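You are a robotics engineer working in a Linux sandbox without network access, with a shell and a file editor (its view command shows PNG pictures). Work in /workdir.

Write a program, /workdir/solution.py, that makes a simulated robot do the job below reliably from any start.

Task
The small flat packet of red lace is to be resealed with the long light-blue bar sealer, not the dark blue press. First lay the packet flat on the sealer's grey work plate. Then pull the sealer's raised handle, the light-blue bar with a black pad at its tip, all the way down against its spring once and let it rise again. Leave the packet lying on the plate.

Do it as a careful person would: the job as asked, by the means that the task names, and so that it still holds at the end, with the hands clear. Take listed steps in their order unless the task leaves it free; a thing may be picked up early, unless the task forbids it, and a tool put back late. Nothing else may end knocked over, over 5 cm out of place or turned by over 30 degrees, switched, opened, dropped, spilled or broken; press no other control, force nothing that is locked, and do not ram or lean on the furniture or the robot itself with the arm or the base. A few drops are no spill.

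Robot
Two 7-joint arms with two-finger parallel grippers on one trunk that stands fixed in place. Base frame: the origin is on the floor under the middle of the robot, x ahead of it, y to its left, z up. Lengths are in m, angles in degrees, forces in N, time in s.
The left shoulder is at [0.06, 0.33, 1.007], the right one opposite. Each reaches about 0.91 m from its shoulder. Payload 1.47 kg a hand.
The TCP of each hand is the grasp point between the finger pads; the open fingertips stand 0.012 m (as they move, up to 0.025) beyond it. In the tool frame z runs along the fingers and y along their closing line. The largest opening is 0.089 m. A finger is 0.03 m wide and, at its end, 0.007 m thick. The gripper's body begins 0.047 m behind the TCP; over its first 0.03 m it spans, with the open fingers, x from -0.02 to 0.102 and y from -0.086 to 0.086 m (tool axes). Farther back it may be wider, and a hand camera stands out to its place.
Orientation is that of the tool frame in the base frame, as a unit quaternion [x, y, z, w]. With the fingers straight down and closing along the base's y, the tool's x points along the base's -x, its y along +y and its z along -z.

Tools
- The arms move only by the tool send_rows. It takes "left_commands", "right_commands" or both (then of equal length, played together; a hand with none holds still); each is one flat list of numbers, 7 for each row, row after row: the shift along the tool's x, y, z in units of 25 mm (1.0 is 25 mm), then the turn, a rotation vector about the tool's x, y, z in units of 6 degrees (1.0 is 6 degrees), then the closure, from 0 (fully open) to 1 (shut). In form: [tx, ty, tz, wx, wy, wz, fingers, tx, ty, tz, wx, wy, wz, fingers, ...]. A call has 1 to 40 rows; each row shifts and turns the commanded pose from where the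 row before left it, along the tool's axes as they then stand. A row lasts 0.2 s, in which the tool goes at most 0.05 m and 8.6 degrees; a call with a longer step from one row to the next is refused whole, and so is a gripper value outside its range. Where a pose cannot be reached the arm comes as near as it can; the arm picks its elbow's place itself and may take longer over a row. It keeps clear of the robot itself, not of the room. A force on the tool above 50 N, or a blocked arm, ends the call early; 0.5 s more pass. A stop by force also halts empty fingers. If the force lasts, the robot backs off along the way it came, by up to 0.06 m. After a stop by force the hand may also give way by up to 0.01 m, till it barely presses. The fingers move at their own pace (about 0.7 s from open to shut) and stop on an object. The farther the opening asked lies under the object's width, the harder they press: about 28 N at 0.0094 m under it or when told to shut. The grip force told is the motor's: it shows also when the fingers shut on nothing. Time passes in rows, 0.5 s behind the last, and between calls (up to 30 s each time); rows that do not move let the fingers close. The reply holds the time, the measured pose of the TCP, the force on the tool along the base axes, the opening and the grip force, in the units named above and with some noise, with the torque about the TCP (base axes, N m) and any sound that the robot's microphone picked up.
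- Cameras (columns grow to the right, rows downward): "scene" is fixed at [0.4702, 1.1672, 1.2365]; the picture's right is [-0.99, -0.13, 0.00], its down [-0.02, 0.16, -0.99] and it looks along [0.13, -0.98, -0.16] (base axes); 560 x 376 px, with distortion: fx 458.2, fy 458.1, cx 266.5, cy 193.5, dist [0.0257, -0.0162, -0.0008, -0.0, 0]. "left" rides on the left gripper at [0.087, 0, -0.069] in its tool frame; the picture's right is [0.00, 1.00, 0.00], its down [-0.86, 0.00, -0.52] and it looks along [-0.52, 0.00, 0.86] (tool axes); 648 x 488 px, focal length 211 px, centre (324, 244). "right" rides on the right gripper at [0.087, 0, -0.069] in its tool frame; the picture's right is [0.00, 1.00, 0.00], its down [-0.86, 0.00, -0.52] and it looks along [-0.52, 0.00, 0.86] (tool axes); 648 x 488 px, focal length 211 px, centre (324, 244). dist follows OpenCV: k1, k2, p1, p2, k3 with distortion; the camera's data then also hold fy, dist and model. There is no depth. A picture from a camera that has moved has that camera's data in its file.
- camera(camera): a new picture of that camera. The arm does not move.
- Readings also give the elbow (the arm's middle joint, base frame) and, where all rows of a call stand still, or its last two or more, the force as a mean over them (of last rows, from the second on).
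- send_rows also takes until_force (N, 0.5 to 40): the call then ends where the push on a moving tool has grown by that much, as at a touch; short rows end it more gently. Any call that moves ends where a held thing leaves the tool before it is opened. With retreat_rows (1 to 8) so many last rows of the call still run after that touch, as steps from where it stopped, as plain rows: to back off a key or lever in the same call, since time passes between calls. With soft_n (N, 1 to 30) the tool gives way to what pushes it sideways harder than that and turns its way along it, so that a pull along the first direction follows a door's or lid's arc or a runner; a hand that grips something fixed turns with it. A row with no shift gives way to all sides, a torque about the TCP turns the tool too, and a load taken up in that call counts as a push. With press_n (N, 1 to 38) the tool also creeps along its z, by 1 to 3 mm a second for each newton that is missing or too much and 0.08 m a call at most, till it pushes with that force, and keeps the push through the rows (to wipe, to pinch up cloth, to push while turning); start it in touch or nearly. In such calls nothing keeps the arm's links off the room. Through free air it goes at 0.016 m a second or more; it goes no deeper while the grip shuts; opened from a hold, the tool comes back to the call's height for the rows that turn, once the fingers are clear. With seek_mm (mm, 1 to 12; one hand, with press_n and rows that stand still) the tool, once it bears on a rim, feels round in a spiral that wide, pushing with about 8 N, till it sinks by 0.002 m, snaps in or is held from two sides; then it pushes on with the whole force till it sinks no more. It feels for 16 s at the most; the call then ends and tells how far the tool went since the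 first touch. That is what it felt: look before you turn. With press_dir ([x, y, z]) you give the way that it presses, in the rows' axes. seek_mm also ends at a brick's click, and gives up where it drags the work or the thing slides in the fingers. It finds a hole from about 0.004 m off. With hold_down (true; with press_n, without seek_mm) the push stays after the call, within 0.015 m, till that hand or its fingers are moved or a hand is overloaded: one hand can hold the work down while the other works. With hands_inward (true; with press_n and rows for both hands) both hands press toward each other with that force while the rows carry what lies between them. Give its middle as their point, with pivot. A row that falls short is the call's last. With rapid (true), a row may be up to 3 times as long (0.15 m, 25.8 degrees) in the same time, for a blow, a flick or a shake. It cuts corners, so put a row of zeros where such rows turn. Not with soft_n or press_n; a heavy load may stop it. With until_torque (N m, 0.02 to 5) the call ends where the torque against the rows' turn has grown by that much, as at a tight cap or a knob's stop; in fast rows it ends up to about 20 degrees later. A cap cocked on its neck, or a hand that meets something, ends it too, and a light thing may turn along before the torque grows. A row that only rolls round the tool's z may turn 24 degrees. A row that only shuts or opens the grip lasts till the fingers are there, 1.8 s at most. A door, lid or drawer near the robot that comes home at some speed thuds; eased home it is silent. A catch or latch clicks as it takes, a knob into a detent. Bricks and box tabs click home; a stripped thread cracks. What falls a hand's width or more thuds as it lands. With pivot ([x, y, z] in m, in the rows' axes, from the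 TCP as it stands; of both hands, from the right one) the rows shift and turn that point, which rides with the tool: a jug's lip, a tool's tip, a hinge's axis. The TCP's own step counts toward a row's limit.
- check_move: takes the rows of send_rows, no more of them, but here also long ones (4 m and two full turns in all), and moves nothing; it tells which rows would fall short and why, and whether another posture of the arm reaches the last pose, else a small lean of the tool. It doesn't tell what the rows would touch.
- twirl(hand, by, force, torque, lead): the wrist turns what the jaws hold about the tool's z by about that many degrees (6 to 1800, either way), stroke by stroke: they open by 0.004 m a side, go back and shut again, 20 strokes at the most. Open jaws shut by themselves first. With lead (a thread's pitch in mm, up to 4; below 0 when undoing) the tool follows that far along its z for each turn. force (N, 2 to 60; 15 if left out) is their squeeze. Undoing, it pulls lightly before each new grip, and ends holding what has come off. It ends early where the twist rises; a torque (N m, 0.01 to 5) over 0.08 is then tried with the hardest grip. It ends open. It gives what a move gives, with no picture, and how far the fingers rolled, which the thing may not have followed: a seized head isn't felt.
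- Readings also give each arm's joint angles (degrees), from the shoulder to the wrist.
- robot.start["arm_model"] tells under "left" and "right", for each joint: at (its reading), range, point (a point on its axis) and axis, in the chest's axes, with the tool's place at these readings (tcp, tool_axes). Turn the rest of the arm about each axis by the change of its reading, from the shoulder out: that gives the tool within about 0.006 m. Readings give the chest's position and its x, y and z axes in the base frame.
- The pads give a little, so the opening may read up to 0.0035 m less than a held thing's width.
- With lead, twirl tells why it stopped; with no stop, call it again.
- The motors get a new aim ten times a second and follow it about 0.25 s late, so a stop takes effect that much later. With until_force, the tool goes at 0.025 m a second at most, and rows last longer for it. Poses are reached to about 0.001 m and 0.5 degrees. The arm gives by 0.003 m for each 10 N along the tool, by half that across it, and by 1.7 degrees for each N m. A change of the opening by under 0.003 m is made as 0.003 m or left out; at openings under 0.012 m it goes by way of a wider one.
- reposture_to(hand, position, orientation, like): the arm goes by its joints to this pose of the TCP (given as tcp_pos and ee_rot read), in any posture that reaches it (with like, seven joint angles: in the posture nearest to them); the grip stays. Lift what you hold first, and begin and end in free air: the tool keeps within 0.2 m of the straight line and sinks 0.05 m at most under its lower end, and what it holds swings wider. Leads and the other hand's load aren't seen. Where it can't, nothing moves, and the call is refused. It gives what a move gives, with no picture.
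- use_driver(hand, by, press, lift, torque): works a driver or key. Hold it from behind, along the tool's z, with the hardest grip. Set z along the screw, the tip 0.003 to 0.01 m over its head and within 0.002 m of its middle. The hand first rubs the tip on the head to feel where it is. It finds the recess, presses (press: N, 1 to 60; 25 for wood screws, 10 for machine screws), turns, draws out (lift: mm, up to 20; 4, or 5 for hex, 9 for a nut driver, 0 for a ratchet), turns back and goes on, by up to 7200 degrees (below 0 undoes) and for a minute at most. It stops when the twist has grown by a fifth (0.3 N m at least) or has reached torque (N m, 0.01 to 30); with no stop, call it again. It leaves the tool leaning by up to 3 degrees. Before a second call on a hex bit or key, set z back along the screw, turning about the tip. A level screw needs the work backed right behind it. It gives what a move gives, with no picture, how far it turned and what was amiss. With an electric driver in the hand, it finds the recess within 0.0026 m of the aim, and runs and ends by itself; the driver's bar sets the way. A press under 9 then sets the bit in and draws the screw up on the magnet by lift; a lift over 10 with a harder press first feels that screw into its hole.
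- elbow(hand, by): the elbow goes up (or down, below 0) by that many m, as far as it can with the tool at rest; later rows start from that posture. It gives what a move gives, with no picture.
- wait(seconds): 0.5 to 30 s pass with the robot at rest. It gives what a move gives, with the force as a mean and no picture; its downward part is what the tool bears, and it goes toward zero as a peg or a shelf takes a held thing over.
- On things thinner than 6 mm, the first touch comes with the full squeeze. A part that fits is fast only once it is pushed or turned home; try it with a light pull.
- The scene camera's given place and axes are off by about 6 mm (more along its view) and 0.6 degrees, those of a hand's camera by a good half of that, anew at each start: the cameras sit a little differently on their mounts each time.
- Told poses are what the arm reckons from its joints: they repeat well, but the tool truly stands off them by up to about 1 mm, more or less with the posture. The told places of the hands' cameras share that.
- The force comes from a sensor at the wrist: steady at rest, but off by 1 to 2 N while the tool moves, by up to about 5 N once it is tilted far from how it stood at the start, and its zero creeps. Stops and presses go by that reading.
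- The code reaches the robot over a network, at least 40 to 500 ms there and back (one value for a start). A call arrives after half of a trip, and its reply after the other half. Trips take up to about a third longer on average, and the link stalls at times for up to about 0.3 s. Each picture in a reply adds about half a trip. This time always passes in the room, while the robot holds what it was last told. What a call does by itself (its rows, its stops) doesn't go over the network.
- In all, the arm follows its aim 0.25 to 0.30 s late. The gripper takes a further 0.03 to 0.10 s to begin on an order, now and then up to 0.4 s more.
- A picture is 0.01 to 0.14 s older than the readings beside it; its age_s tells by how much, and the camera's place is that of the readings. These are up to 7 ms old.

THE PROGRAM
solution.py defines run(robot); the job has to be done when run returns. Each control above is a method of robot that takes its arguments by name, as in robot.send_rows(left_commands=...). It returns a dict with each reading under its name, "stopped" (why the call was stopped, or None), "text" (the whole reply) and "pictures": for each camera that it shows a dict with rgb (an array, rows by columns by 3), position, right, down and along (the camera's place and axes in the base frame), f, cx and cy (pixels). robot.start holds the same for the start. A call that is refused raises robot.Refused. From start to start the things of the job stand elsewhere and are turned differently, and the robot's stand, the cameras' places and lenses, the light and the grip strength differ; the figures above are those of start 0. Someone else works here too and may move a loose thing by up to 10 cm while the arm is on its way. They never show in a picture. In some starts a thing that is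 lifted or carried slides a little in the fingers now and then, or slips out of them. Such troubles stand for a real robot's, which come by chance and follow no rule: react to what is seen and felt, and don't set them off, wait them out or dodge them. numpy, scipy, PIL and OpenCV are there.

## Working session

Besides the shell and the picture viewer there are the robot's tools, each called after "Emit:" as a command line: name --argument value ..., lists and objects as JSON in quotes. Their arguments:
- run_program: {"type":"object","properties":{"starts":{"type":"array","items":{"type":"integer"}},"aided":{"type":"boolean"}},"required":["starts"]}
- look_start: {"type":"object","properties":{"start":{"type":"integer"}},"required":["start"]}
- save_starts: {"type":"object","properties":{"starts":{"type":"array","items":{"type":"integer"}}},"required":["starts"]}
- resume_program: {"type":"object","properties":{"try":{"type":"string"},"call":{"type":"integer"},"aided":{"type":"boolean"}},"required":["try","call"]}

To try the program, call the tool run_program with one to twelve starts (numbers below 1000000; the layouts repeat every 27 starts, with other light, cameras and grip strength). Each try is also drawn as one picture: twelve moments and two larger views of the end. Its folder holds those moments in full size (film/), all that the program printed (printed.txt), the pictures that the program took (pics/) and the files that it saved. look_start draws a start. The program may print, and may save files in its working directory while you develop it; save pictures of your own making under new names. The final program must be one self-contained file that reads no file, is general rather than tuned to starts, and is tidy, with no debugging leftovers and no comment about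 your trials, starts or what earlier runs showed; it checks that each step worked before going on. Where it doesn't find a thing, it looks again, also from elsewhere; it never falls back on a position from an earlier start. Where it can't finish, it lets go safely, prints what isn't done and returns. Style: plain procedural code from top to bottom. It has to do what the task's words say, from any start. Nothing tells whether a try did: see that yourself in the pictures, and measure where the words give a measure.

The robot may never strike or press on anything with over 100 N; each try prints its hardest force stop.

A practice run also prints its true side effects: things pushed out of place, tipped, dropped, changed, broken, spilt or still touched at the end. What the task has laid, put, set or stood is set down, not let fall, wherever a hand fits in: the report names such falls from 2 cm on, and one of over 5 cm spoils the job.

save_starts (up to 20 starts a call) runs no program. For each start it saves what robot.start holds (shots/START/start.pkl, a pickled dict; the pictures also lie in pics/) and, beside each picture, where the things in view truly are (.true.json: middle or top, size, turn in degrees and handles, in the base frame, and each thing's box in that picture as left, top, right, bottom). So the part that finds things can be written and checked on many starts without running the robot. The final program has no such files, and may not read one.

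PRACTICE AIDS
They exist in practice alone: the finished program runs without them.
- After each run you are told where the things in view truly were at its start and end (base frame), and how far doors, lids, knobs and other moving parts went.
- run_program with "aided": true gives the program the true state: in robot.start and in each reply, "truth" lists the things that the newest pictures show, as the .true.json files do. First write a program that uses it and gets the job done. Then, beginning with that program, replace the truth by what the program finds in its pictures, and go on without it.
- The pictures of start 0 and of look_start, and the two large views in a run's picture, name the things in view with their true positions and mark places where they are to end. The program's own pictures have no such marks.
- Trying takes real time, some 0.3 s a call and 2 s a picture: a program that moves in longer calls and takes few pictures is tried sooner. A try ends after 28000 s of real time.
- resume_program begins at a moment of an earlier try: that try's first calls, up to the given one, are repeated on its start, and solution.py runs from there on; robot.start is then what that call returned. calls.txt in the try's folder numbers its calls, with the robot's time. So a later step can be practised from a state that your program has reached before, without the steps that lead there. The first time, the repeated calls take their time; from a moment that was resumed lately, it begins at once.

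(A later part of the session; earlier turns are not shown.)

Emit:
run_program --starts '[1000,1001,1002,1003,1004,1005,1006,1007,1008]'

```text
start 1000: the program ran to its end; ended at 125 s after 66 calls; force stops 0; side effects: none; picture: runs/027_start1000/film.png
truly, at the start (base frame, m): lace pack middle [0.537, 0.276, 0.865], turned -35.0 degrees; sealer jaw top [0.489, 0.549, 0.92], turned -89.0 degrees; impulse sealer bar middle [0.554, 0.569, 0.99], turned to -0.0 degrees (shut 0.0, open 18.0); hot foil press lever middle [0.537, 0.135, 1.234], turned to -0.0 degrees (shut 0.0, open 62.0); hot foil press ram middle [0.51, 0.134, 1.0], slid to -0.0 (shut -0.002, open 0.058); hot foil press power switch middle [0.553, 0.028, 0.937], slid to 0.0 (shut 0.0, open 0.016); leather tag middle [0.326, 0.09, 0.862], turned -79.0 degrees; embossing folder middle [0.378, -0.229, 0.909], turned to -0.0 degrees (shut 0.0, open 80.0); leather tag middle [0.324, 0.18, 0.862], turned -84.0 degrees; taped kraft box middle [0.276, 0.488, 0.875], turned -85.0 degrees; embossing roller sliding bed middle [0.385, -0.229, 0.897], slid to 0.0 (shut 0.0, open 0.285); ribbon reel middle [0.716, 0.021, 1.431], turned -89.0 degrees; ribbon reel middle [0.716, -0.073, 1.431], turned -90.0 degrees; embossing roller roller middle [0.524, -0.225, 0.936], turned to 0.0 degrees (shut 0.0, open 360.0)
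truly, at the end (base frame, m): lace pack middle [0.458, 0.55, 0.924], turned -89.0 degrees; sealer jaw top [0.489, 0.549, 0.92], turned -89.0 degrees; impulse sealer bar middle [0.554, 0.569, 0.99], turned to -0.0 degrees (shut 0.0, open 18.0); taped kraft box middle [0.276, 0.488, 0.875], turned -85.0 degrees; impulse sealer timer dial middle [0.508, 0.399, 0.9], turned to 0.0 degrees (shut 0.0, open 120.0); taped kraft box middle [0.273, 0.613, 0.875], turned -81.0 degrees; impulse sealer middle [0.495, 0.534, 0.912], turned -89.0 degrees; embossing roller crank middle [0.529, -0.385, 1.003], turned to 0.0 degrees (shut 0.0, open 360.0); rubber stamp middle [0.269, 0.748, 0.899], turned -99.0 degrees; embossing folder middle [0.378, -0.229, 0.909], turned to -0.0 degrees (shut 0.0, open 80.0); embossing roller sliding bed middle [0.385, -0.229, 0.897], slid to 0.0 (shut 0.0, open 0.285); embossing roller roller middle [0.524, -0.225, 0.936], turned to 0.0 degrees (shut 0.0, open 360.0); leather tag middle [0.324, 0.18, 0.862], turned -84.0 degrees; hot foil press ram middle [0.51, 0.134, 1.0], slid to -0.0 (shut -0.002, open 0.058); hot foil press lever middle [0.537, 0.135, 1.234], turned to -0.0 degrees (shut 0.0, open 62.0); impulse sealer cord middle [0.71, 0.513, 0.882]
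truly, parts that move: impulse sealer bar turns from 0 (shut) to 18 (open) degrees: -0 at the start, -0 to 18 on the way, -0 at the end; hot foil press lever turns from 0 (shut) to 62 (open) degrees: -0 at the start, -0 to -0 on the way, -0 at the end; hot foil press ram slides from -2 (shut) to 58 (open) mm: -0 at the start, -0 to -0 on the way, -0 at the end; hot foil press power switch slides from 0 (shut) to 16 (open) mm: 0 at the start, 0 to 0 on the way, 0 at the end; embossing folder turns from 0 (shut) to 80 (open) degrees: -0 at the start, -0 to -0 on the way, -0 at the end; embossing roller sliding bed slides from 0 (shut) to 285 (open) mm: 0 at the start, 0 to 0 on the way, 0 at the end; embossing roller roller turns from 0 (shut) to 360 (open) degrees: 0 at the start, 0 to 0 on the way, 0 at the end; embossing roller crank turns from 0 (shut) to 360 (open) degrees: 0 at the start, 0 to 0 on the way, 0 at the end
Done: the packet lies on the plate; the handle went down once and is up again.

start 1001: the program ran to its end; ended at 158 s after 93 calls; force stops 0; side effects: none; picture: runs/027_start1001/film.png
truly, at the start (base frame, m): lace pack middle [0.495, 0.228, 0.865], turned 10.0 degrees; sealer jaw top [0.521, 0.514, 0.92], turned -92.0 degrees; impulse sealer bar middle [0.587, 0.531, 0.99], turned to -0.0 degrees (shut 0.0, open 18.0); hot foil press lever middle [0.545, 0.098, 1.234], turned to -0.0 degrees (shut 0.0, open 62.0); hot foil press ram middle [0.518, 0.099, 1.0], slid to -0.0 (shut -0.002, open 0.058); leather tag middle [0.332, 0.065, 0.862], turned -82.0 degrees; leather tag middle [0.335, 0.155, 0.862], turned -87.0 degrees; hot foil press power switch middle [0.554, -0.009, 0.937], slid to 0.0 (shut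 0.0, open 0.016); taped kraft box middle [0.304, 0.466, 0.875], turned -88.0 degrees; impulse sealer timer dial middle [0.531, 0.364, 0.9], turned to 0.0 degrees (shut 0.0, open 120.0); taped kraft box middle [0.308, 0.591, 0.875], turned -84.0 degrees; embossing folder middle [0.365, -0.256, 0.909], turned to -0.0 degrees (shut 0.0, open 80.0); embossing roller sliding bed middle [0.372, -0.256, 0.897], slid to 0.0 (shut 0.0, open 0.285); impulse sealer middle [0.526, 0.499, 0.912], turned -92.0 degrees
truly, at the end (base frame, m): lace pack middle [0.491, 0.517, 0.924], turned 88.0 degrees; sealer jaw top [0.521, 0.514, 0.92], turned -92.0 degrees; impulse sealer bar middle [0.587, 0.531, 0.99], turned to -0.0 degrees (shut 0.0, open 18.0); taped kraft box middle [0.304, 0.466, 0.875], turned -88.0 degrees; impulse sealer timer dial middle [0.531, 0.364, 0.9], turned to 0.0 degrees (shut 0.0, open 120.0); taped kraft box middle [0.308, 0.591, 0.875], turned -84.0 degrees; impulse sealer middle [0.526, 0.499, 0.912], turned -92.0 degrees; embossing folder middle [0.365, -0.256, 0.909], turned to -0.0 degrees (shut 0.0, open 80.0); embossing roller crank middle [0.506, -0.42, 1.003], turned to 0.0 degrees (shut 0.0, open 360.0); embossing roller sliding bed middle [0.372, -0.256, 0.897], slid to 0.0 (shut 0.0, open 0.285); rubber stamp middle [0.313, 0.726, 0.899], turned -102.0 degrees; embossing roller roller middle [0.512, -0.261, 0.936], turned to 0.0 degrees (shut 0.0, open 360.0); leather tag middle [0.335, 0.155, 0.862], turned -87.0 degrees; hot foil press ram middle [0.518, 0.099, 1.0], slid to -0.0 (shut -0.002, open 0.058); hot foil press lever middle [0.545, 0.098, 1.234], turned to -0.0 degrees (shut 0.0, open 62.0); impulse sealer cord middle [0.74,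 0.466, 0.882]
truly, parts that move: impulse sealer bar turns from 0 (shut) to 18 (open) degrees: -0 at the start, -0 to 18 on the way, -0 at the end; hot foil press lever turns from 0 (shut) to 62 (open) degrees: -0 at the start, -0 to -0 on the way, -0 at the end; hot foil press ram slides from -2 (shut) to 58 (open) mm: -0 at the start, -0 to -0 on the way, -0 at the end; hot foil press power switch slides from 0 (shut) to 16 (open) mm: 0 at the start, 0 to 0 on the way, 0 at the end; impulse sealer timer dial turns from 0 (shut) to 120 (open) degrees: 0 at the start, 0 to 0 on the way, 0 at the end; embossing folder turns from 0 (shut) to 80 (open) degrees: -0 at the start, -0 to -0 on the way, -0 at the end; embossing roller sliding bed slides from 0 (shut) to 285 (open) mm: 0 at the start, 0 to 0 on the way, 0 at the end; embossing roller crank turns from 0 (shut) to 360 (open) degrees: 0 at the start, 0 to 0 on the way, 0 at the end
Done: the packet lies on the plate; the handle went down once and is up again.

start 1002: the program ran to its end; ended at 118 s after 66 calls; force stops 0; side effects: none; picture: runs/027_start1002/film.png
truly, at the start (base frame, m): lace pack middle [0.607, 0.283, 0.865], turned -172.0 degrees; sealer jaw top [0.471, 0.55, 0.92], turned -87.0 degrees; impulse sealer bar middle [0.535, 0.572, 0.99], turned to -0.0 degrees (shut 0.0, open 18.0); hot foil press lever middle [0.527, 0.137, 1.234], turned to -0.0 degrees (shut 0.0, open 62.0); hot foil press ram middle [0.5, 0.136, 1.0], slid to -0.0 (shut -0.002, open 0.058); leather tag middle [0.317, 0.088, 0.862], turned -77.0 degrees; hot foil press power switch middle [0.545, 0.031, 0.937], slid to 0.0 (shut 0.0, open 0.016); leather tag middle [0.313, 0.177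, 0.862], turned -82.0 degrees; embossing folder middle [0.375, -0.23, 0.909], turned to -0.0 degrees (shut 0.0, open 80.0); embossing roller sliding bed middle [0.381, -0.23, 0.897], slid to 0.0 (shut 0.0, open 0.285); embossing roller roller middle [0.521, -0.224, 0.936], turned to 0.0 degrees (shut 0.0, open 360.0)
truly, at the end (base frame, m): lace pack middle [0.444, 0.51, 0.924], turned 92.0 degrees; sealer jaw top [0.471, 0.55, 0.92], turned -87.0 degrees; impulse sealer bar middle [0.535, 0.572, 0.99], turned to -0.0 degrees (shut 0.0, open 18.0); taped kraft box middle [0.259, 0.485, 0.875], turned -83.0 degrees; impulse sealer timer dial middle [0.493, 0.401, 0.9], turned to 0.0 degrees (shut 0.0, open 120.0); taped kraft box middle [0.253, 0.61, 0.875], turned -79.0 degrees; impulse sealer middle [0.477, 0.535, 0.912], turned -87.0 degrees; embossing roller crank middle [0.529, -0.383, 1.003], turned to 0.0 degrees (shut 0.0, open 360.0); embossing folder middle [0.375, -0.23, 0.909], turned to -0.0 degrees (shut 0.0, open 80.0); embossing roller sliding bed middle [0.381, -0.23, 0.897], slid to 0.0 (shut 0.0, open 0.285); rubber stamp middle [0.247, 0.745, 0.899], turned -97.0 degrees; embossing roller roller middle [0.521, -0.224, 0.936], turned to 0.0 degrees (shut 0.0, open 360.0); leather tag middle [0.313, 0.177, 0.862], turned -82.0 degrees; hot foil press ram middle [0.5, 0.136, 1.0], slid to -0.0 (shut -0.002, open 0.058); hot foil press lever middle [0.527, 0.137, 1.234], turned to -0.0 degrees (shut 0.0, open 62.0); impulse sealer cord middle [0.693, 0.519, 0.882]
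truly, parts that move: impulse sealer bar turns from 0 (shut) to 18 (open) degrees: -0 at the start, -0 to 18 on the way, -0 at the end; hot foil press lever turns from 0 (shut) to 62 (open) degrees: -0 at the start, -0 to -0 on the way, -0 at the end; hot foil press ram slides from -2 (shut) to 58 (open) mm: -0 at the start, -0 to -0 on the way, -0 at the end; hot foil press power switch slides from 0 (shut) to 16 (open) mm: 0 at the start, 0 to 0 on the way, 0 at the end; embossing folder turns from 0 (shut) to 80 (open) degrees: -0 at the start, -0 to -0 on the way, -0 at the end; embossing roller sliding bed slides from 0 (shut) to 285 (open) mm: 0 at the start, 0 to 0 on the way, 0 at the end; embossing roller roller turns from 0 (shut) to 360 (open) degrees: 0 at the start, 0 to 0 on the way, 0 at the end; embossing roller crank turns from 0 (shut) to 360 (open) degrees: 0 at the start, 0 to 0 on the way, 0 at the end
Done: the packet lies on the plate; the handle went down once and is up again.

start 1003: the program ran to its end; ended at 109 s after 61 calls; force stops 0; side effects: none; picture: runs/027_start1003/film.png
truly, at the start (base frame, m): lace pack middle [0.297, 0.234, 0.865], turned -73.0 degrees; sealer jaw top [0.495, 0.509, 0.92], turned -87.0 degrees; impulse sealer bar middle [0.559, 0.531, 0.99], turned to -0.0 degrees (shut 0.0, open 18.0); hot foil press lever middle [0.553, 0.096, 1.234], turned to -0.0 degrees (shut 0.0, open 62.0); hot foil press ram middle [0.526, 0.095, 1.0], slid to -0.0 (shut -0.002, open 0.058); leather tag middle [0.343, 0.046, 0.862], turned -77.0 degrees; impulse sealer middle [0.501, 0.494, 0.912], turned -87.0 degrees; ribbon reel middle [0.703, 0.547, 1.431], turned -88.0 degrees; leather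 tag middle [0.338, 0.136, 0.862], turned -82.0 degrees; hot foil press power switch middle [0.571, -0.01, 0.937], slid to 0.0 (shut 0.0, open 0.016); ribbon reel middle [0.709, 0.458, 1.431], turned -88.0 degrees; impulse sealer timer dial middle [0.517, 0.36, 0.9], turned to 0.0 degrees (shut 0.0, open 120.0); taped kraft box middle [0.277, 0.568, 0.875], turned -79.0 degrees; taped kraft box middle [0.283, 0.443, 0.875], turned -83.0 degrees; rubber stamp middle [0.27, 0.703, 0.899], turned -97.0 degrees; embossing folder middle [0.402, -0.272, 0.909], turned to -0.0 degrees (shut 0.0, open 80.0)
truly, at the end (base frame, m): lace pack middle [0.465, 0.509, 0.924], turned -87.0 degrees; sealer jaw top [0.495, 0.509, 0.92], turned -87.0 degrees; impulse sealer bar middle [0.559, 0.531, 0.99], turned to -0.0 degrees (shut 0.0, open 18.0); taped kraft box middle [0.283, 0.443, 0.875], turned -83.0 degrees; impulse sealer timer dial middle [0.517, 0.36, 0.9], turned to 0.0 degrees (shut 0.0, open 120.0); taped kraft box middle [0.277, 0.568, 0.875], turned -79.0 degrees; impulse sealer middle [0.501, 0.494, 0.912], turned -87.0 degrees; embossing folder middle [0.402, -0.272, 0.909], turned to -0.0 degrees (shut 0.0, open 80.0); embossing roller sliding bed middle [0.408, -0.271, 0.897], slid to 0.0 (shut 0.0, open 0.285); rubber stamp middle [0.27, 0.703, 0.899], turned -97.0 degrees; embossing roller crank middle [0.556, -0.424, 1.003], turned to 0.0 degrees (shut 0.0, open 360.0); embossing roller roller middle [0.548, -0.264, 0.936], turned to 0.0 degrees (shut 0.0, open 360.0); leather tag middle [0.338, 0.136, 0.862], turned -82.0 degrees; hot foil press ram middle [0.526, 0.095, 1.0], slid to -0.0 (shut -0.002, open 0.058); hot foil press lever middle [0.553,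 0.096, 1.234], turned to -0.0 degrees (shut 0.0, open 62.0); impulse sealer cord middle [0.717, 0.478, 0.882]
truly, parts that move: impulse sealer bar turns from 0 (shut) to 18 (open) degrees: -0 at the start, -0 to 18 on the way, -0 at the end; hot foil press lever turns from 0 (shut) to 62 (open) degrees: -0 at the start, -0 to -0 on the way, -0 at the end; hot foil press ram slides from -2 (shut) to 58 (open) mm: -0 at the start, -0 to -0 on the way, -0 at the end; hot foil press power switch slides from 0 (shut) to 16 (open) mm: 0 at the start, 0 to 0 on the way, 0 at the end; impulse sealer timer dial turns from 0 (shut) to 120 (open) degrees: 0 at the start, 0 to 0 on the way, 0 at the end; embossing folder turns from 0 (shut) to 80 (open) degrees: -0 at the start, -0 to -0 on the way, -0 at the end; embossing roller sliding bed slides from 0 (shut) to 285 (open) mm: 0 at the start, 0 to 0 on the way, 0 at the end; embossing roller crank turns from 0 (shut) to 360 (open) degrees: 0 at the start, 0 to 0 on the way, 0 at the end
Done: the packet lies on the plate; the handle went down once and is up again.

start 1004: the program ran to its end; ended at 119 s after 65 calls; force stops 0; side effects: none; picture: runs/027_start1004/film.png
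truly, at the start (base frame, m): lace pack middle [0.541, 0.31, 0.865], turned -11.0 degrees; sealer jaw top [0.493, 0.564, 0.92], turned -83.0 degrees; impulse sealer bar middle [0.555, 0.59, 0.99], turned to -0.0 degrees (shut 0.0, open 18.0); hot foil press lever middle [0.577, 0.156, 1.234], turned to -0.0 degrees (shut 0.0, open 62.0); hot foil press ram middle [0.55, 0.152, 1.0], slid to -0.0 (shut -0.002, open 0.058); leather tag middle [0.371, 0.091, 0.862], turned -73.0 degrees; leather tag middle [0.361, 0.181, 0.862], turned -78.0 degrees; hot foil press power switch middle [0.602, 0.051, 0.937], slid to 0.0 (shut 0.0, open 0.016); embossing folder middle [0.451, -0.221, 0.909], turned to -0.0 degrees (shut 0.0, open 80.0); embossing roller sliding bed middle [0.458, -0.221, 0.897], slid to 0.0 (shut 0.0, open 0.285); embossing roller roller middle [0.597, -0.205, 0.936], turned to 0.0 degrees (shut 0.0, open 360.0)
truly, at the end (base frame, m): lace pack middle [0.464, 0.561, 0.924], turned -84.0 degrees; sealer jaw top [0.493, 0.564, 0.92], turned -83.0 degrees; impulse sealer bar middle [0.555, 0.59, 0.99], turned to -0.0 degrees (shut 0.0, open 18.0); taped kraft box middle [0.285, 0.484, 0.875], turned -79.0 degrees; taped kraft box middle [0.271, 0.608, 0.875], turned -75.0 degrees; impulse sealer timer dial middle [0.525, 0.416, 0.9], turned to 0.0 degrees (shut 0.0, open 120.0); impulse sealer middle [0.499, 0.549, 0.912], turned -83.0 degrees; rubber stamp middle [0.255, 0.742, 0.899], turned -93.0 degrees; embossing folder middle [0.451, -0.221, 0.909], turned to -0.0 degrees (shut 0.0, open 80.0); embossing roller sliding bed middle [0.458, -0.221, 0.897], slid to 0.0 (shut 0.0, open 0.285); embossing roller crank middle [0.615, -0.363, 1.003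], turned to 0.0 degrees (shut 0.0, open 360.0); leather tag middle [0.361, 0.181, 0.862], turned -78.0 degrees; hot foil press ram middle [0.55, 0.152, 1.0], slid to -0.0 (shut -0.002, open 0.058); hot foil press lever middle [0.577, 0.156, 1.234], turned to -0.0 degrees (shut 0.0, open 62.0); embossing roller roller middle [0.597, -0.205, 0.936], turned to 0.0 degrees (shut 0.0, open 360.0); impulse sealer cord middle [0.716, 0.548, 0.882]
truly, parts that move: impulse sealer bar turns from 0 (shut) to 18 (open) degrees: -0 at the start, -0 to 18 on the way, -0 at the end; hot foil press lever turns from 0 (shut) to 62 (open) degrees: -0 at the start, -0 to -0 on the way, -0 at the end; hot foil press ram slides from -2 (shut) to 58 (open) mm: -0 at the start, -0 to -0 on the way, -0 at the end; hot foil press power switch slides from 0 (shut) to 16 (open) mm: 0 at the start, 0 to 0 on the way, 0 at the end; embossing folder turns from 0 (shut) to 80 (open) degrees: -0 at the start, -0 to -0 on the way, -0 at the end; embossing roller sliding bed slides from 0 (shut) to 285 (open) mm: 0 at the start, 0 to 0 on the way, 0 at the end; embossing roller roller turns from 0 (shut) to 360 (open) degrees: 0 at the start, 0 to 0 on the way, 0 at the end; embossing roller crank turns from 0 (shut) to 360 (open) degrees: 0 at the start, 0 to 0 on the way, 0 at the end
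Done: the packet lies on the plate; the handle went down once and is up again.

start 1005: the program ran to its end; ended at 88 s after 59 calls; force stops 0; side effects: none; picture: runs/027_start1005/film.png
truly, at the start (base frame, m): lace pack middle [0.31, 0.324, 0.865], turned -125.0 degrees; sealer jaw top [0.577, 0.478, 0.92], turned -94.0 degrees; impulse sealer bar middle [0.643, 0.492, 0.99], turned to -0.0 degrees (shut 0.0, open 18.0); hot foil press lever middle [0.584, 0.062, 1.234], turned to -0.0 degrees (shut 0.0, open 62.0); hot foil press ram middle [0.556, 0.064, 1.0], slid to -0.0 (shut -0.002, open 0.058); leather tag middle [0.369, 0.037, 0.862], turned -84.0 degrees; leather tag middle [0.376, 0.127, 0.862], turned -89.0 degrees; hot foil press power switch middle [0.589, -0.046, 0.937], slid to 0.0 (shut 0.0, open 0.016); taped kraft box middle [0.358, 0.439, 0.875], turned -90.0 degrees
truly, at the end (base frame, m): lace pack middle [0.551, 0.483, 0.925], turned -95.0 degrees; sealer jaw top [0.577, 0.478, 0.92], turned -94.0 degrees; impulse sealer bar middle [0.643, 0.492, 0.99], turned to -0.0 degrees (shut 0.0, open 18.0); taped kraft box middle [0.358, 0.439, 0.875], turned -90.0 degrees; impulse sealer timer dial middle [0.581, 0.328, 0.9], turned to 0.0 degrees (shut 0.0, open 120.0); taped kraft box middle [0.368, 0.564, 0.875], turned -86.0 degrees; impulse sealer middle [0.581, 0.463, 0.912], turned -94.0 degrees; rubber stamp middle [0.377, 0.699, 0.899], turned -104.0 degrees; embossing folder middle [0.389, -0.285, 0.909], turned to -0.0 degrees (shut 0.0, open 80.0); embossing roller sliding bed middle [0.395, -0.285, 0.897], slid to 0.0 (shut 0.0, open 0.285); embossing roller crank middle [0.523, -0.455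, 1.003], turned to 0.0 degrees (shut 0.0, open 360.0); embossing roller roller middle [0.535, -0.296, 0.936], turned to 0.0 degrees (shut 0.0, open 360.0); hot foil press ram middle [0.556, 0.064, 1.0], slid to -0.0 (shut -0.002, open 0.058); leather tag middle [0.376, 0.127, 0.862], turned -89.0 degrees; hot foil press lever middle [0.584, 0.062, 1.234], turned to -0.0 degrees (shut 0.0, open 62.0); impulse sealer cord middle [0.793, 0.421, 0.882]
truly, parts that move: impulse sealer bar turns from 0 (shut) to 18 (open) degrees: -0 at the start, -0 to 18 on the way, -0 at the end; hot foil press lever turns from 0 (shut) to 62 (open) degrees: -0 at the start, -0 to -0 on the way, -0 at the end; hot foil press ram slides from -2 (shut) to 58 (open) mm: -0 at the start, -0 to -0 on the way, -0 at the end; hot foil press power switch slides from 0 (shut) to 16 (open) mm: 0 at the start, 0 to 0 on the way, 0 at the end; embossing folder turns from 0 (shut) to 80 (open) degrees: -0 at the start, -0 to -0 on the way, -0 at the end; embossing roller sliding bed slides from 0 (shut) to 285 (open) mm: 0 at the start, 0 to 0 on the way, 0 at the end; embossing roller crank turns from 0 (shut) to 360 (open) degrees: 0 at the start, 0 to 0 on the way, 0 at the end; embossing roller roller turns from 0 (shut) to 360 (open) degrees: 0 at the start, 0 to 0 on the way, 0 at the end
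Done: the packet lies on the plate; the handle went down once and is up again.

start 1006: the program ran to its end; ended at 85 s after 58 calls; force stops 0; side effects: none; picture: runs/027_start1006/film.png
truly, at the start (base frame, m): lace pack middle [0.304, 0.312, 0.865], turned -128.0 degrees; sealer jaw top [0.555, 0.495, 0.92], turned -94.0 degrees; impulse sealer bar middle [0.621, 0.509, 0.99], turned to -0.0 degrees (shut 0.0, open 18.0); hot foil press lever middle [0.566, 0.078, 1.234], turned to -0.0 degrees (shut 0.0, open 62.0); hot foil press ram middle [0.538, 0.08, 1.0], slid to -0.0 (shut -0.002, open 0.058); leather tag middle [0.351, 0.052, 0.862], turned -84.0 degrees; leather tag middle [0.357, 0.141, 0.862], turned -89.0 degrees; hot foil press power switch middle [0.572, -0.03, 0.937], slid to 0.0 (shut 0.0, open 0.016); embossing folder middle [0.374, -0.27, 0.909], turned to -0.0 degrees (shut 0.0, open 80.0); embossing roller sliding bed middle [0.381, -0.271, 0.897], slid to 0.0 (shut 0.0, open 0.285); taped kraft box middle [0.337, 0.453, 0.875], turned -90.0 degrees; embossing roller roller middle [0.521, -0.28, 0.936], turned to 0.0 degrees (shut 0.0, open 360.0)
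truly, at the end (base frame, m): lace pack middle [0.525, 0.497, 0.924], turned -95.0 degrees; sealer jaw top [0.555, 0.495, 0.92], turned -94.0 degrees; impulse sealer bar middle [0.621, 0.509, 0.99], turned to -0.0 degrees (shut 0.0, open 18.0); taped kraft box middle [0.337, 0.453, 0.875], turned -90.0 degrees; impulse sealer timer dial middle [0.56, 0.344, 0.9], turned to 0.0 degrees (shut 0.0, open 120.0); taped kraft box middle [0.345, 0.578, 0.875], turned -86.0 degrees; impulse sealer middle [0.559, 0.479, 0.912], turned -94.0 degrees; embossing folder middle [0.374, -0.27, 0.909], turned to -0.0 degrees (shut 0.0, open 80.0); embossing roller crank middle [0.51, -0.439, 1.003], turned to 0.0 degrees (shut 0.0, open 360.0); embossing roller sliding bed middle [0.381, -0.271, 0.897], slid to 0.0 (shut 0.0, open 0.285); rubber stamp middle [0.353, 0.713, 0.899], turned -104.0 degrees; embossing roller roller middle [0.521, -0.28, 0.936], turned to 0.0 degrees (shut 0.0, open 360.0); hot foil press ram middle [0.538, 0.08, 1.0], slid to -0.0 (shut -0.002, open 0.058); leather tag middle [0.357, 0.141, 0.862], turned -89.0 degrees; hot foil press lever middle [0.566, 0.078, 1.234], turned to -0.0 degrees (shut 0.0, open 62.0); impulse sealer cord middle [0.772, 0.439, 0.882]
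truly, parts that move: impulse sealer bar turns from 0 (shut) to 18 (open) degrees: -0 at the start, -0 to 18 on the way, -0 at the end; hot foil press lever turns from 0 (shut) to 62 (open) degrees: -0 at the start, -0 to -0 on the way, -0 at the end; hot foil press ram slides from -2 (shut) to 58 (open) mm: -0 at the start, -0 to -0 on the way, -0 at the end; hot foil press power switch slides from 0 (shut) to 16 (open) mm: 0 at the start, 0 to 0 on the way, 0 at the end; embossing folder turns from 0 (shut) to 80 (open) degrees: -0 at the start, -0 to -0 on the way, -0 at the end; embossing roller sliding bed slides from 0 (shut) to 285 (open) mm: 0 at the start, 0 to 0 on the way, 0 at the end; embossing roller roller turns from 0 (shut) to 360 (open) degrees: 0 at the start, 0 to 0 on the way, 0 at the end; embossing roller crank turns from 0 (shut) to 360 (open) degrees: 0 at the start, 0 to 0 on the way, 0 at the end
Done: the packet lies on the plate; the handle went down once and is up again.

start 1007: the program ran to its end; ended at 87 s after 54 calls; force stops 0; side effects: none; picture: runs/027_start1007/film.png
truly, at the start (base frame, m): lace pack middle [0.493, 0.303, 0.865], turned -95.0 degrees; sealer jaw top [0.537, 0.566, 0.92], turned -86.0 degrees; impulse sealer bar middle [0.601, 0.59, 0.99], turned to -0.0 degrees (shut 0.0, open 18.0); hot foil press lever middle [0.604, 0.155, 1.234], turned to -0.0 degrees (shut 0.0, open 62.0); hot foil press ram middle [0.577, 0.153, 1.0], slid to -0.0 (shut -0.002, open 0.058); leather tag middle [0.396, 0.1, 0.862], turned -76.0 degrees; leather tag middle [0.389, 0.19, 0.862], turned -81.0 degrees; embossing folder middle [0.462, -0.216, 0.909], turned to -0.0 degrees (shut 0.0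, open 80.0); hot foil press power switch middle [0.625, 0.049, 0.937], slid to 0.0 (shut 0.0, open 0.016); embossing roller sliding bed middle [0.469, -0.216, 0.897], slid to 0.0 (shut 0.0, open 0.285)
truly, at the end (base frame, m): lace pack middle [0.509, 0.562, 0.924], turned -86.0 degrees; sealer jaw top [0.537, 0.566, 0.92], turned -86.0 degrees; impulse sealer bar middle [0.601, 0.59, 0.99], turned to -0.0 degrees (shut 0.0, open 18.0); taped kraft box middle [0.327, 0.496, 0.875], turned -82.0 degrees; impulse sealer timer dial middle [0.563, 0.418, 0.9], turned to 0.0 degrees (shut 0.0, open 120.0); taped kraft box middle [0.318, 0.621, 0.875], turned -78.0 degrees; impulse sealer middle [0.543, 0.552, 0.912], turned -86.0 degrees; rubber stamp middle [0.308, 0.755, 0.899], turned -96.0 degrees; embossing folder middle [0.462, -0.216, 0.909], turned to -0.0 degrees (shut 0.0, open 80.0); embossing roller sliding bed middle [0.469, -0.216, 0.897], slid to 0.0 (shut 0.0, open 0.285); embossing roller crank middle [0.62, -0.365, 1.003], turned to 0.0 degrees (shut 0.0, open 360.0); hot foil press ram middle [0.577, 0.153, 1.0], slid to -0.0 (shut -0.002, open 0.058); leather tag middle [0.389, 0.19, 0.862], turned -81.0 degrees; hot foil press lever middle [0.604, 0.155, 1.234], turned to -0.0 degrees (shut 0.0, open 62.0); impulse sealer cord middle [0.76, 0.541, 0.882]; embossing roller roller middle [0.608, -0.206, 0.936], turned to 0.0 degrees (shut 0.0, open 360.0)
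truly, parts that move: impulse sealer bar turns from 0 (shut) to 18 (open) degrees: -0 at the start, -0 to 18 on the way, -0 at the end; hot foil press lever turns from 0 (shut) to 62 (open) degrees: -0 at the start, -0 to -0 on the way, -0 at the end; hot foil press ram slides from -2 (shut) to 58 (open) mm: -0 at the start, -0 to -0 on the way, -0 at the end; embossing folder turns from 0 (shut) to 80 (open) degrees: -0 at the start, -0 to -0 on the way, -0 at the end; hot foil press power switch slides from 0 (shut) to 16 (open) mm: 0 at the start, 0 to 0 on the way, 0 at the end; embossing roller sliding bed slides from 0 (shut) to 285 (open) mm: 0 at the start, 0 to 0 on the way, 0 at the end; embossing roller crank turns from 0 (shut) to 360 (open) degrees: 0 at the start, 0 to 0 on the way, 0 at the end; embossing roller roller turns from 0 (shut) to 360 (open) degrees: 0 at the start, 0 to 0 on the way, 0 at the end
Done: the packet lies on the plate; the handle went down once and is up again.

start 1008: the program ran to its end; ended at 99 s after 53 calls; force stops 0; side effects: none; picture: runs/027_start1008/film.png
truly, at the start (base frame, m): lace pack middle [0.279, 0.299, 0.865], turned 16.0 degrees; sealer jaw top [0.523, 0.532, 0.92], turned -87.0 degrees; impulse sealer bar middle [0.587, 0.553, 0.99], turned to -0.0 degrees (shut 0.0, open 18.0); hot foil press lever middle [0.581, 0.119, 1.234], turned to -0.0 degrees (shut 0.0, open 62.0); hot foil press ram middle [0.554, 0.118, 1.0], slid to -0.0 (shut -0.002, open 0.058); leather tag middle [0.371, 0.069, 0.862], turned -77.0 degrees; leather tag middle [0.366, 0.158, 0.862], turned -82.0 degrees; hot foil press power switch middle [0.599, 0.013, 0.937], slid to 0.0 (shut 0.0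, open 0.016); embossing folder middle [0.43, -0.249, 0.909], turned to -0.0 degrees (shut 0.0, open 80.0); embossing roller sliding bed middle [0.436, -0.249, 0.897], slid to 0.0 (shut 0.0, open 0.285)
truly, at the end (base frame, m): lace pack middle [0.498, 0.532, 0.925], turned 92.0 degrees; sealer jaw top [0.523, 0.532, 0.92], turned -87.0 degrees; impulse sealer bar middle [0.587, 0.553, 0.99], turned to -0.0 degrees (shut 0.0, open 18.0); taped kraft box middle [0.311, 0.466, 0.875], turned -83.0 degrees; impulse sealer timer dial middle [0.545, 0.383, 0.9], turned to 0.0 degrees (shut 0.0, open 120.0); taped kraft box middle [0.305, 0.591, 0.875], turned -79.0 degrees; impulse sealer middle [0.529, 0.517, 0.912], turned -87.0 degrees; embossing folder middle [0.43, -0.249, 0.909], turned to -0.0 degrees (shut 0.0, open 80.0); rubber stamp middle [0.298, 0.726, 0.899], turned -97.0 degrees; embossing roller sliding bed middle [0.436, -0.249, 0.897], slid to 0.0 (shut 0.0, open 0.285); embossing roller crank middle [0.584, -0.401, 1.003], turned to 0.0 degrees (shut 0.0, open 360.0); embossing roller roller middle [0.576, -0.242, 0.936], turned to 0.0 degrees (shut 0.0, open 360.0); hot foil press ram middle [0.554, 0.118, 1.0], slid to -0.0 (shut -0.002, open 0.058); leather tag middle [0.366, 0.158, 0.862], turned -82.0 degrees; hot foil press lever middle [0.581, 0.119, 1.234], turned to -0.0 degrees (shut 0.0, open 62.0); impulse sealer cord middle [0.745, 0.501, 0.882]
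truly, parts that move: impulse sealer bar turns from 0 (shut) to 18 (open) degrees: -0 at the start, -0 to 18 on the way, -0 at the end; hot foil press lever turns from 0 (shut) to 62 (open) degrees: -0 at the start, -0 to -0 on the way, -0 at the end; hot foil press ram slides from -2 (shut) to 58 (open) mm: -0 at the start, -0 to -0 on the way, -0 at the end; hot foil press power switch slides from 0 (shut) to 16 (open) mm: 0 at the start, 0 to 0 on the way, 0 at the end; embossing folder turns from 0 (shut) to 80 (open) degrees: -0 at the start, -0 to -0 on the way, -0 at the end; embossing roller sliding bed slides from 0 (shut) to 285 (open) mm: 0 at the start, 0 to 0 on the way, 0 at the end; embossing roller crank turns from 0 (shut) to 360 (open) degrees: 0 at the start, 0 to 0 on the way, 0 at the end; embossing roller roller turns from 0 (shut) to 360 (open) degrees: 0 at the start, 0 to 0 on the way, 0 at the end
Done: the packet lies on the plate; the handle went down once and is up again.
```

View /workdir/runs/027_start1001/film.png

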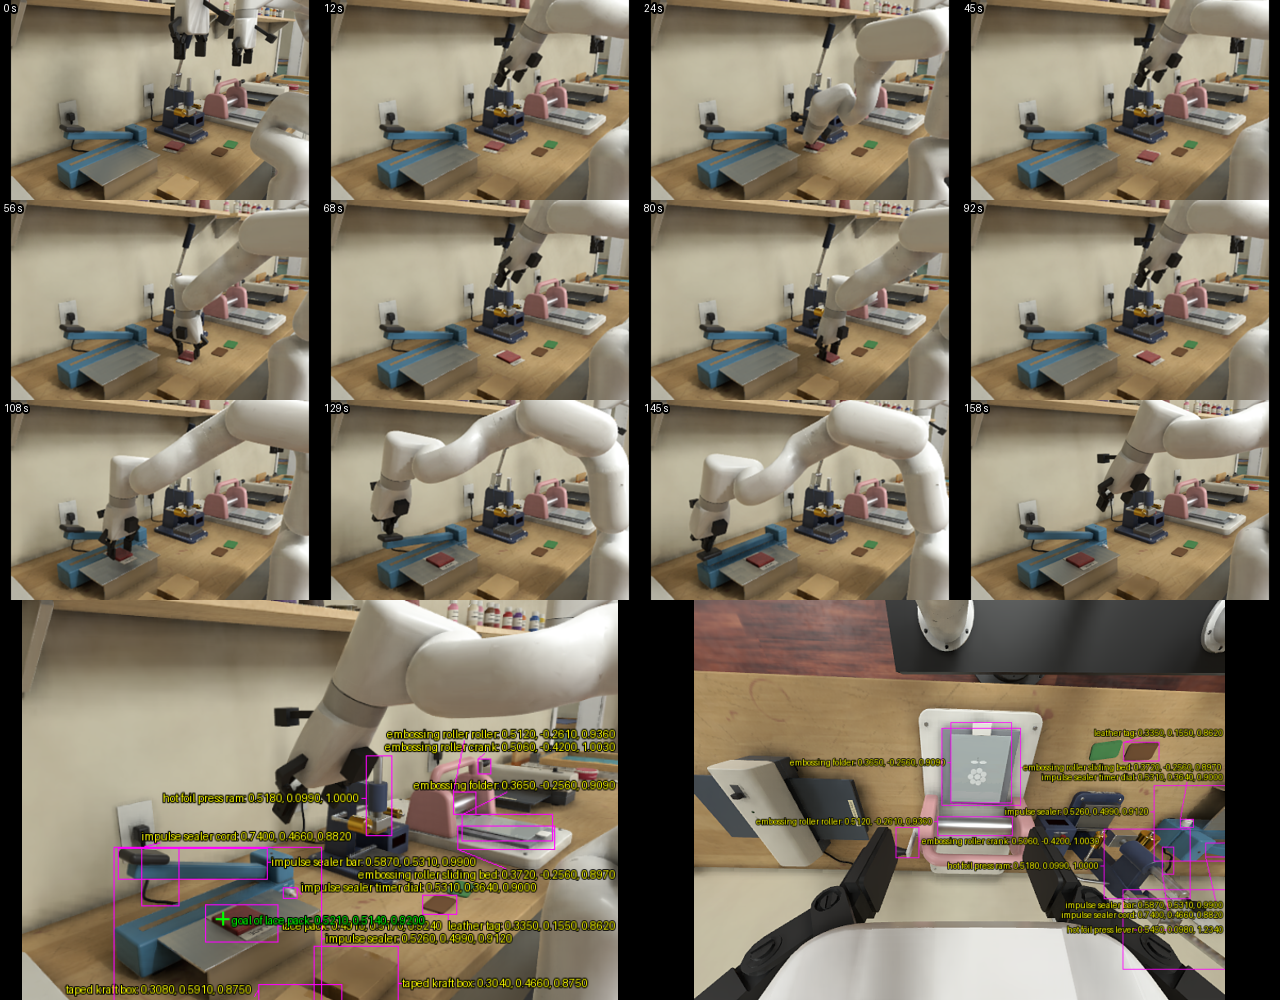

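```bash
cd /workdir && cat > C.py <<'EOF'
import sys,glob
for d in sorted(glob.glob('runs/%s_*'%sys.argv[1])):
    L=[l.split() for l in open(d+'/calls.txt')]
    s=''.join({'send_rows':'.','camera':'c','check_move':'k','wait':'W','reposture_to':'R'}.get(l[3],'?')+('!' if len(l)>4 else '') for l in L)
    print(d[5:],s)
EOF
python3 C.py 027; grep -h -v -E '^[0-9]+ [0-9.]+ s [a-z_]+$' runs/027_*/calls.txt | cut -c1-150 | head -5
```

```text
027_start1000 .R.c.c.ck..ck..........ck..ck...W......c.k.c...................c.c
027_start1001 .R.c.c.ck..ck........ck..ck...W.....ck..ck...W.....ck..ck...W......c.k.c..................c.c
027_start1002 .R.c.c.ck..ck..........ck..ck...W.......c.k.c..................c.c
027_start1003 .R.c.c.ck..ck...W....ck..ck...W......c.k.c................c.c
027_start1004 .R.c.c.ck..ck.........ck..ck...W......c.k.c...................c.c
027_start1005 .R.c.c.ck..ck.....ck..ck...W......c.k.c.................c.c
027_start1006 .R.c.c.ck..ck...W......c.k.c..c.k.c....................c.c
027_start1007 .R.c.c.ck..ck...W......c.k.c..c.k.c................c.c
027_start1008 .R.c.c.ck..ck.ck...W.......c.k.c..................c.c
```

```bash
cd /workdir && sed -n 26,75p runs/027_start1001/calls.txt | awk '{printf "%s:%s %s | ", $1,$2,substr($4,1,4)}'; echo; sed -n 12,42p runs/027_start1003/calls.txt | awk '{printf "%s:%s %s | ", $1,$2,substr($4,1,4)}'; echo; sed -n 12,32p runs/027_start1005/calls.txt | awk '{printf "%s:%s %s | ", $1,$2,substr($4,1,4)}'; cat sol.py dbg.txt > solution.py; ls runs/027_start1006/pics/*.png runs/027_start1007/pics/*.png
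```

```text
26:49.9 came | 27:50.5 chec | 28:51.6 send | 29:54.3 send | 30:55.7 send | 31:56.9 wait | 32:62.1 send | 33:63.7 send | 34:65.6 send | 35:67.8 send | 36:68.9 send | 37:69.1 came | 38:69.6 chec | 39:70.8 send | 40:73.7 send | 41:73.9 came | 42:74.4 chec | 43:75.5 send | 44:78.5 send | 45:79.8 send | 46:81.0 wait | 47:83.2 send | 48:84.4 send | 49:86.3 send | 50:88.7 send | 51:89.8 send | 52:90.0 came | 53:90.5 chec | 54:91.7 send | 55:94.6 send | 56:94.8 came | 57:95.3 chec | 58:96.4 send | 59:99.4 send | 60:100.5 send | 61:101.7 wait | 62:107.7 send | 63:109.6 send | 64:110.7 send | 65:112.7 send | 66:115.0 send | 67:116.2 send | 68:116.4 came | 69:118.0 send | 70:118.3 chec | 71:121.2 send | 72:121.4 came | 73:123.5 send | 74:125.0 send | 75:126.8 send | 
12:19.4 came | 13:20.1 chec | 14:21.5 send | 15:24.6 send | 16:25.9 send | 17:27.4 wait | 18:29.4 send | 19:31.5 send | 20:34.6 send | 21:36.0 send | 22:36.4 came | 23:37.1 chec | 24:38.4 send | 25:41.5 send | 26:41.9 came | 27:42.6 chec | 28:43.9 send | 29:47.1 send | 30:49.1 send | 31:50.5 wait | 32:57.0 send | 33:59.1 send | 34:60.6 send | 35:62.7 send | 36:65.2 send | 37:66.5 send | 38:67.0 came | 39:69.2 send | 40:69.5 chec | 41:72.7 send | 42:73.1 came | 
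12:15.3 came | 13:15.6 chec | 14:16.6 send | 15:19.5 send | 16:21.1 send | 17:24.1 send | 18:25.1 send | 19:25.2 came | 20:25.4 chec | 21:26.4 send | 22:29.4 send | 23:29.5 came | 24:29.8 chec | 25:30.8 send | 26:33.6 send | 27:34.6 send | 28:35.7 wait | 29:43.6 send | 30:45.4 send | 31:46.4 send | 32:48.2 send | runs/027_start1006/pics/000_left.png
runs/027_start1006/pics/000_right.png
runs/027_start1006/pics/000_scene.png
runs/027_start1006/pics/005_left.png
runs/027_start1006/pics/007_left.png
runs/027_start1006/pics/009_left.png
runs/027_start1006/pics/014_left.png
runs/027_start1006/pics/029_left.png
runs/027_start1006/pics/034_left.png
runs/027_start1006/pics/037_left.png
runs/027_start1006/pics/042_left.png
runs/027_start1006/pics/068_left.png
runs/027_start1006/pics/071_left.png
runs/027_start1007/pics/000_left.png
runs/027_start1007/pics/000_right.png
runs/027_start1007/pics/000_scene.png
runs/027_start1007/pics/005_left.png
runs/027_start1007/pics/007_left.png
runs/027_start1007/pics/010_left.png
runs/027_start1007/pics/014_left.png
runs/027_start1007/pics/030_left.png
runs/027_start1007/pics/035_left.png
runs/027_start1007/pics/039_left.png
runs/027_start1007/pics/044_left.png
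runs/027_start1007/pics/065_left.png
runs/027_start1007/pics/068_left.png
```

Emit:
run_program --starts '[1001,1003]' --aided true

```text
start 1001: the program ran to its end; ended at 138 s after 79 calls; force stops 0; side effects: none; picture: runs/028_start1001/film.png
truly, at the start (base frame, m): lace pack middle [0.495, 0.228, 0.865], turned 10.0 degrees; sealer jaw top [0.521, 0.514, 0.92], turned -92.0 degrees; impulse sealer bar middle [0.587, 0.531, 0.99], turned to -0.0 degrees (shut 0.0, open 18.0); hot foil press lever middle [0.545, 0.098, 1.234], turned to -0.0 degrees (shut 0.0, open 62.0); hot foil press ram middle [0.518, 0.099, 1.0], slid to -0.0 (shut -0.002, open 0.058); leather tag middle [0.332, 0.065, 0.862], turned -82.0 degrees; leather tag middle [0.335, 0.155, 0.862], turned -87.0 degrees; hot foil press power switch middle [0.554, -0.009, 0.937], slid to 0.0 (shut 0.0, open 0.016); taped kraft box middle [0.304, 0.466, 0.875], turned -88.0 degrees; impulse sealer timer dial middle [0.531, 0.364, 0.9], turned to 0.0 degrees (shut 0.0, open 120.0); taped kraft box middle [0.308, 0.591, 0.875], turned -84.0 degrees; embossing folder middle [0.365, -0.256, 0.909], turned to -0.0 degrees (shut 0.0, open 80.0); embossing roller sliding bed middle [0.372, -0.256, 0.897], slid to 0.0 (shut 0.0, open 0.285); impulse sealer middle [0.526, 0.499, 0.912], turned -92.0 degrees
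truly, at the end (base frame, m): lace pack middle [0.491, 0.517, 0.924], turned 88.0 degrees; sealer jaw top [0.521, 0.514, 0.92], turned -92.0 degrees; impulse sealer bar middle [0.587, 0.531, 0.99], turned to -0.0 degrees (shut 0.0, open 18.0); taped kraft box middle [0.304, 0.466, 0.875], turned -88.0 degrees; impulse sealer timer dial middle [0.531, 0.364, 0.9], turned to 0.0 degrees (shut 0.0, open 120.0); taped kraft box middle [0.308, 0.591, 0.875], turned -84.0 degrees; impulse sealer middle [0.526, 0.499, 0.912], turned -92.0 degrees; embossing folder middle [0.365, -0.256, 0.909], turned to -0.0 degrees (shut 0.0, open 80.0); embossing roller crank middle [0.506, -0.42, 1.003], turned to 0.0 degrees (shut 0.0, open 360.0); embossing roller sliding bed middle [0.372, -0.256, 0.897], slid to 0.0 (shut 0.0, open 0.285); rubber stamp middle [0.313, 0.726, 0.899], turned -102.0 degrees; embossing roller roller middle [0.512, -0.261, 0.936], turned to 0.0 degrees (shut 0.0, open 360.0); leather tag middle [0.335, 0.155, 0.862], turned -87.0 degrees; hot foil press ram middle [0.518, 0.099, 1.0], slid to -0.0 (shut -0.002, open 0.058); hot foil press lever middle [0.545, 0.098, 1.234], turned to -0.0 degrees (shut 0.0, open 62.0); impulse sealer cord middle [0.74, 0.466, 0.882]
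truly, parts that move: impulse sealer bar turns from 0 (shut) to 18 (open) degrees: -0 at the start, -0 to 18 on the way, -0 at the end; hot foil press lever turns from 0 (shut) to 62 (open) degrees: -0 at the start, -0 to -0 on the way, -0 at the end; hot foil press ram slides from -2 (shut) to 58 (open) mm: -0 at the start, -0 to -0 on the way, -0 at the end; hot foil press power switch slides from 0 (shut) to 16 (open) mm: 0 at the start, 0 to 0 on the way, 0 at the end; impulse sealer timer dial turns from 0 (shut) to 120 (open) degrees: 0 at the start, 0 to 0 on the way, 0 at the end; embossing folder turns from 0 (shut) to 80 (open) degrees: -0 at the start, -0 to -0 on the way, -0 at the end; embossing roller sliding bed slides from 0 (shut) to 285 (open) mm: 0 at the start, 0 to 0 on the way, 0 at the end; embossing roller crank turns from 0 (shut) to 360 (open) degrees: 0 at the start, 0 to 0 on the way, 0 at the end
['Done: the packet lies on the plate; the handle went down once and is up again.']

start 1003: the program ran to its end; ended at 89 s after 47 calls; force stops 0; side effects: none; picture: runs/028_start1003/film.png
truly, at the start (base frame, m): lace pack middle [0.297, 0.234, 0.865], turned -73.0 degrees; sealer jaw top [0.495, 0.509, 0.92], turned -87.0 degrees; impulse sealer bar middle [0.559, 0.531, 0.99], turned to -0.0 degrees (shut 0.0, open 18.0); hot foil press lever middle [0.553, 0.096, 1.234], turned to -0.0 degrees (shut 0.0, open 62.0); hot foil press ram middle [0.526, 0.095, 1.0], slid to -0.0 (shut -0.002, open 0.058); leather tag middle [0.343, 0.046, 0.862], turned -77.0 degrees; impulse sealer middle [0.501, 0.494, 0.912], turned -87.0 degrees; ribbon reel middle [0.703, 0.547, 1.431], turned -88.0 degrees; leather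 tag middle [0.338, 0.136, 0.862], turned -82.0 degrees; hot foil press power switch middle [0.571, -0.01, 0.937], slid to 0.0 (shut 0.0, open 0.016); ribbon reel middle [0.709, 0.458, 1.431], turned -88.0 degrees; impulse sealer timer dial middle [0.517, 0.36, 0.9], turned to 0.0 degrees (shut 0.0, open 120.0); taped kraft box middle [0.277, 0.568, 0.875], turned -79.0 degrees; taped kraft box middle [0.283, 0.443, 0.875], turned -83.0 degrees; rubber stamp middle [0.27, 0.703, 0.899], turned -97.0 degrees; embossing folder middle [0.402, -0.272, 0.909], turned to -0.0 degrees (shut 0.0, open 80.0)
truly, at the end (base frame, m): lace pack middle [0.464, 0.511, 0.924], turned -88.0 degrees; sealer jaw top [0.495, 0.509, 0.92], turned -87.0 degrees; impulse sealer bar middle [0.559, 0.531, 0.99], turned to -0.0 degrees (shut 0.0, open 18.0); taped kraft box middle [0.283, 0.443, 0.875], turned -83.0 degrees; taped kraft box middle [0.277, 0.568, 0.875], turned -79.0 degrees; impulse sealer timer dial middle [0.517, 0.36, 0.9], turned to 0.0 degrees (shut 0.0, open 120.0); impulse sealer middle [0.501, 0.494, 0.912], turned -87.0 degrees; embossing folder middle [0.402, -0.272, 0.909], turned to -0.0 degrees (shut 0.0, open 80.0); embossing roller sliding bed middle [0.408, -0.271, 0.897], slid to 0.0 (shut 0.0, open 0.285); rubber stamp middle [0.27, 0.703, 0.899], turned -97.0 degrees; embossing roller crank middle [0.556, -0.424, 1.003], turned to 0.0 degrees (shut 0.0, open 360.0); embossing roller roller middle [0.548, -0.264, 0.936], turned to 0.0 degrees (shut 0.0, open 360.0); leather tag middle [0.338, 0.136, 0.862], turned -82.0 degrees; hot foil press ram middle [0.526, 0.095, 1.0], slid to -0.0 (shut -0.002, open 0.058); hot foil press lever middle [0.553,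 0.096, 1.234], turned to -0.0 degrees (shut 0.0, open 62.0); impulse sealer cord middle [0.717, 0.478, 0.882]
truly, parts that move: impulse sealer bar turns from 0 (shut) to 18 (open) degrees: -0 at the start, -0 to 18 on the way, -0 at the end; hot foil press lever turns from 0 (shut) to 62 (open) degrees: -0 at the start, -0 to -0 on the way, -0 at the end; hot foil press ram slides from -2 (shut) to 58 (open) mm: -0 at the start, -0 to -0 on the way, -0 at the end; hot foil press power switch slides from 0 (shut) to 16 (open) mm: 0 at the start, 0 to 0 on the way, 0 at the end; impulse sealer timer dial turns from 0 (shut) to 120 (open) degrees: 0 at the start, 0 to 0 on the way, 0 at the end; embossing folder turns from 0 (shut) to 80 (open) degrees: -0 at the start, -0 to -0 on the way, -0 at the end; embossing roller sliding bed slides from 0 (shut) to 285 (open) mm: 0 at the start, 0 to 0 on the way, 0 at the end; embossing roller crank turns from 0 (shut) to 360 (open) degrees: 0 at the start, 0 to 0 on the way, 0 at the end
['Done: the packet lies on the plate; the handle went down once and is up again.']
```

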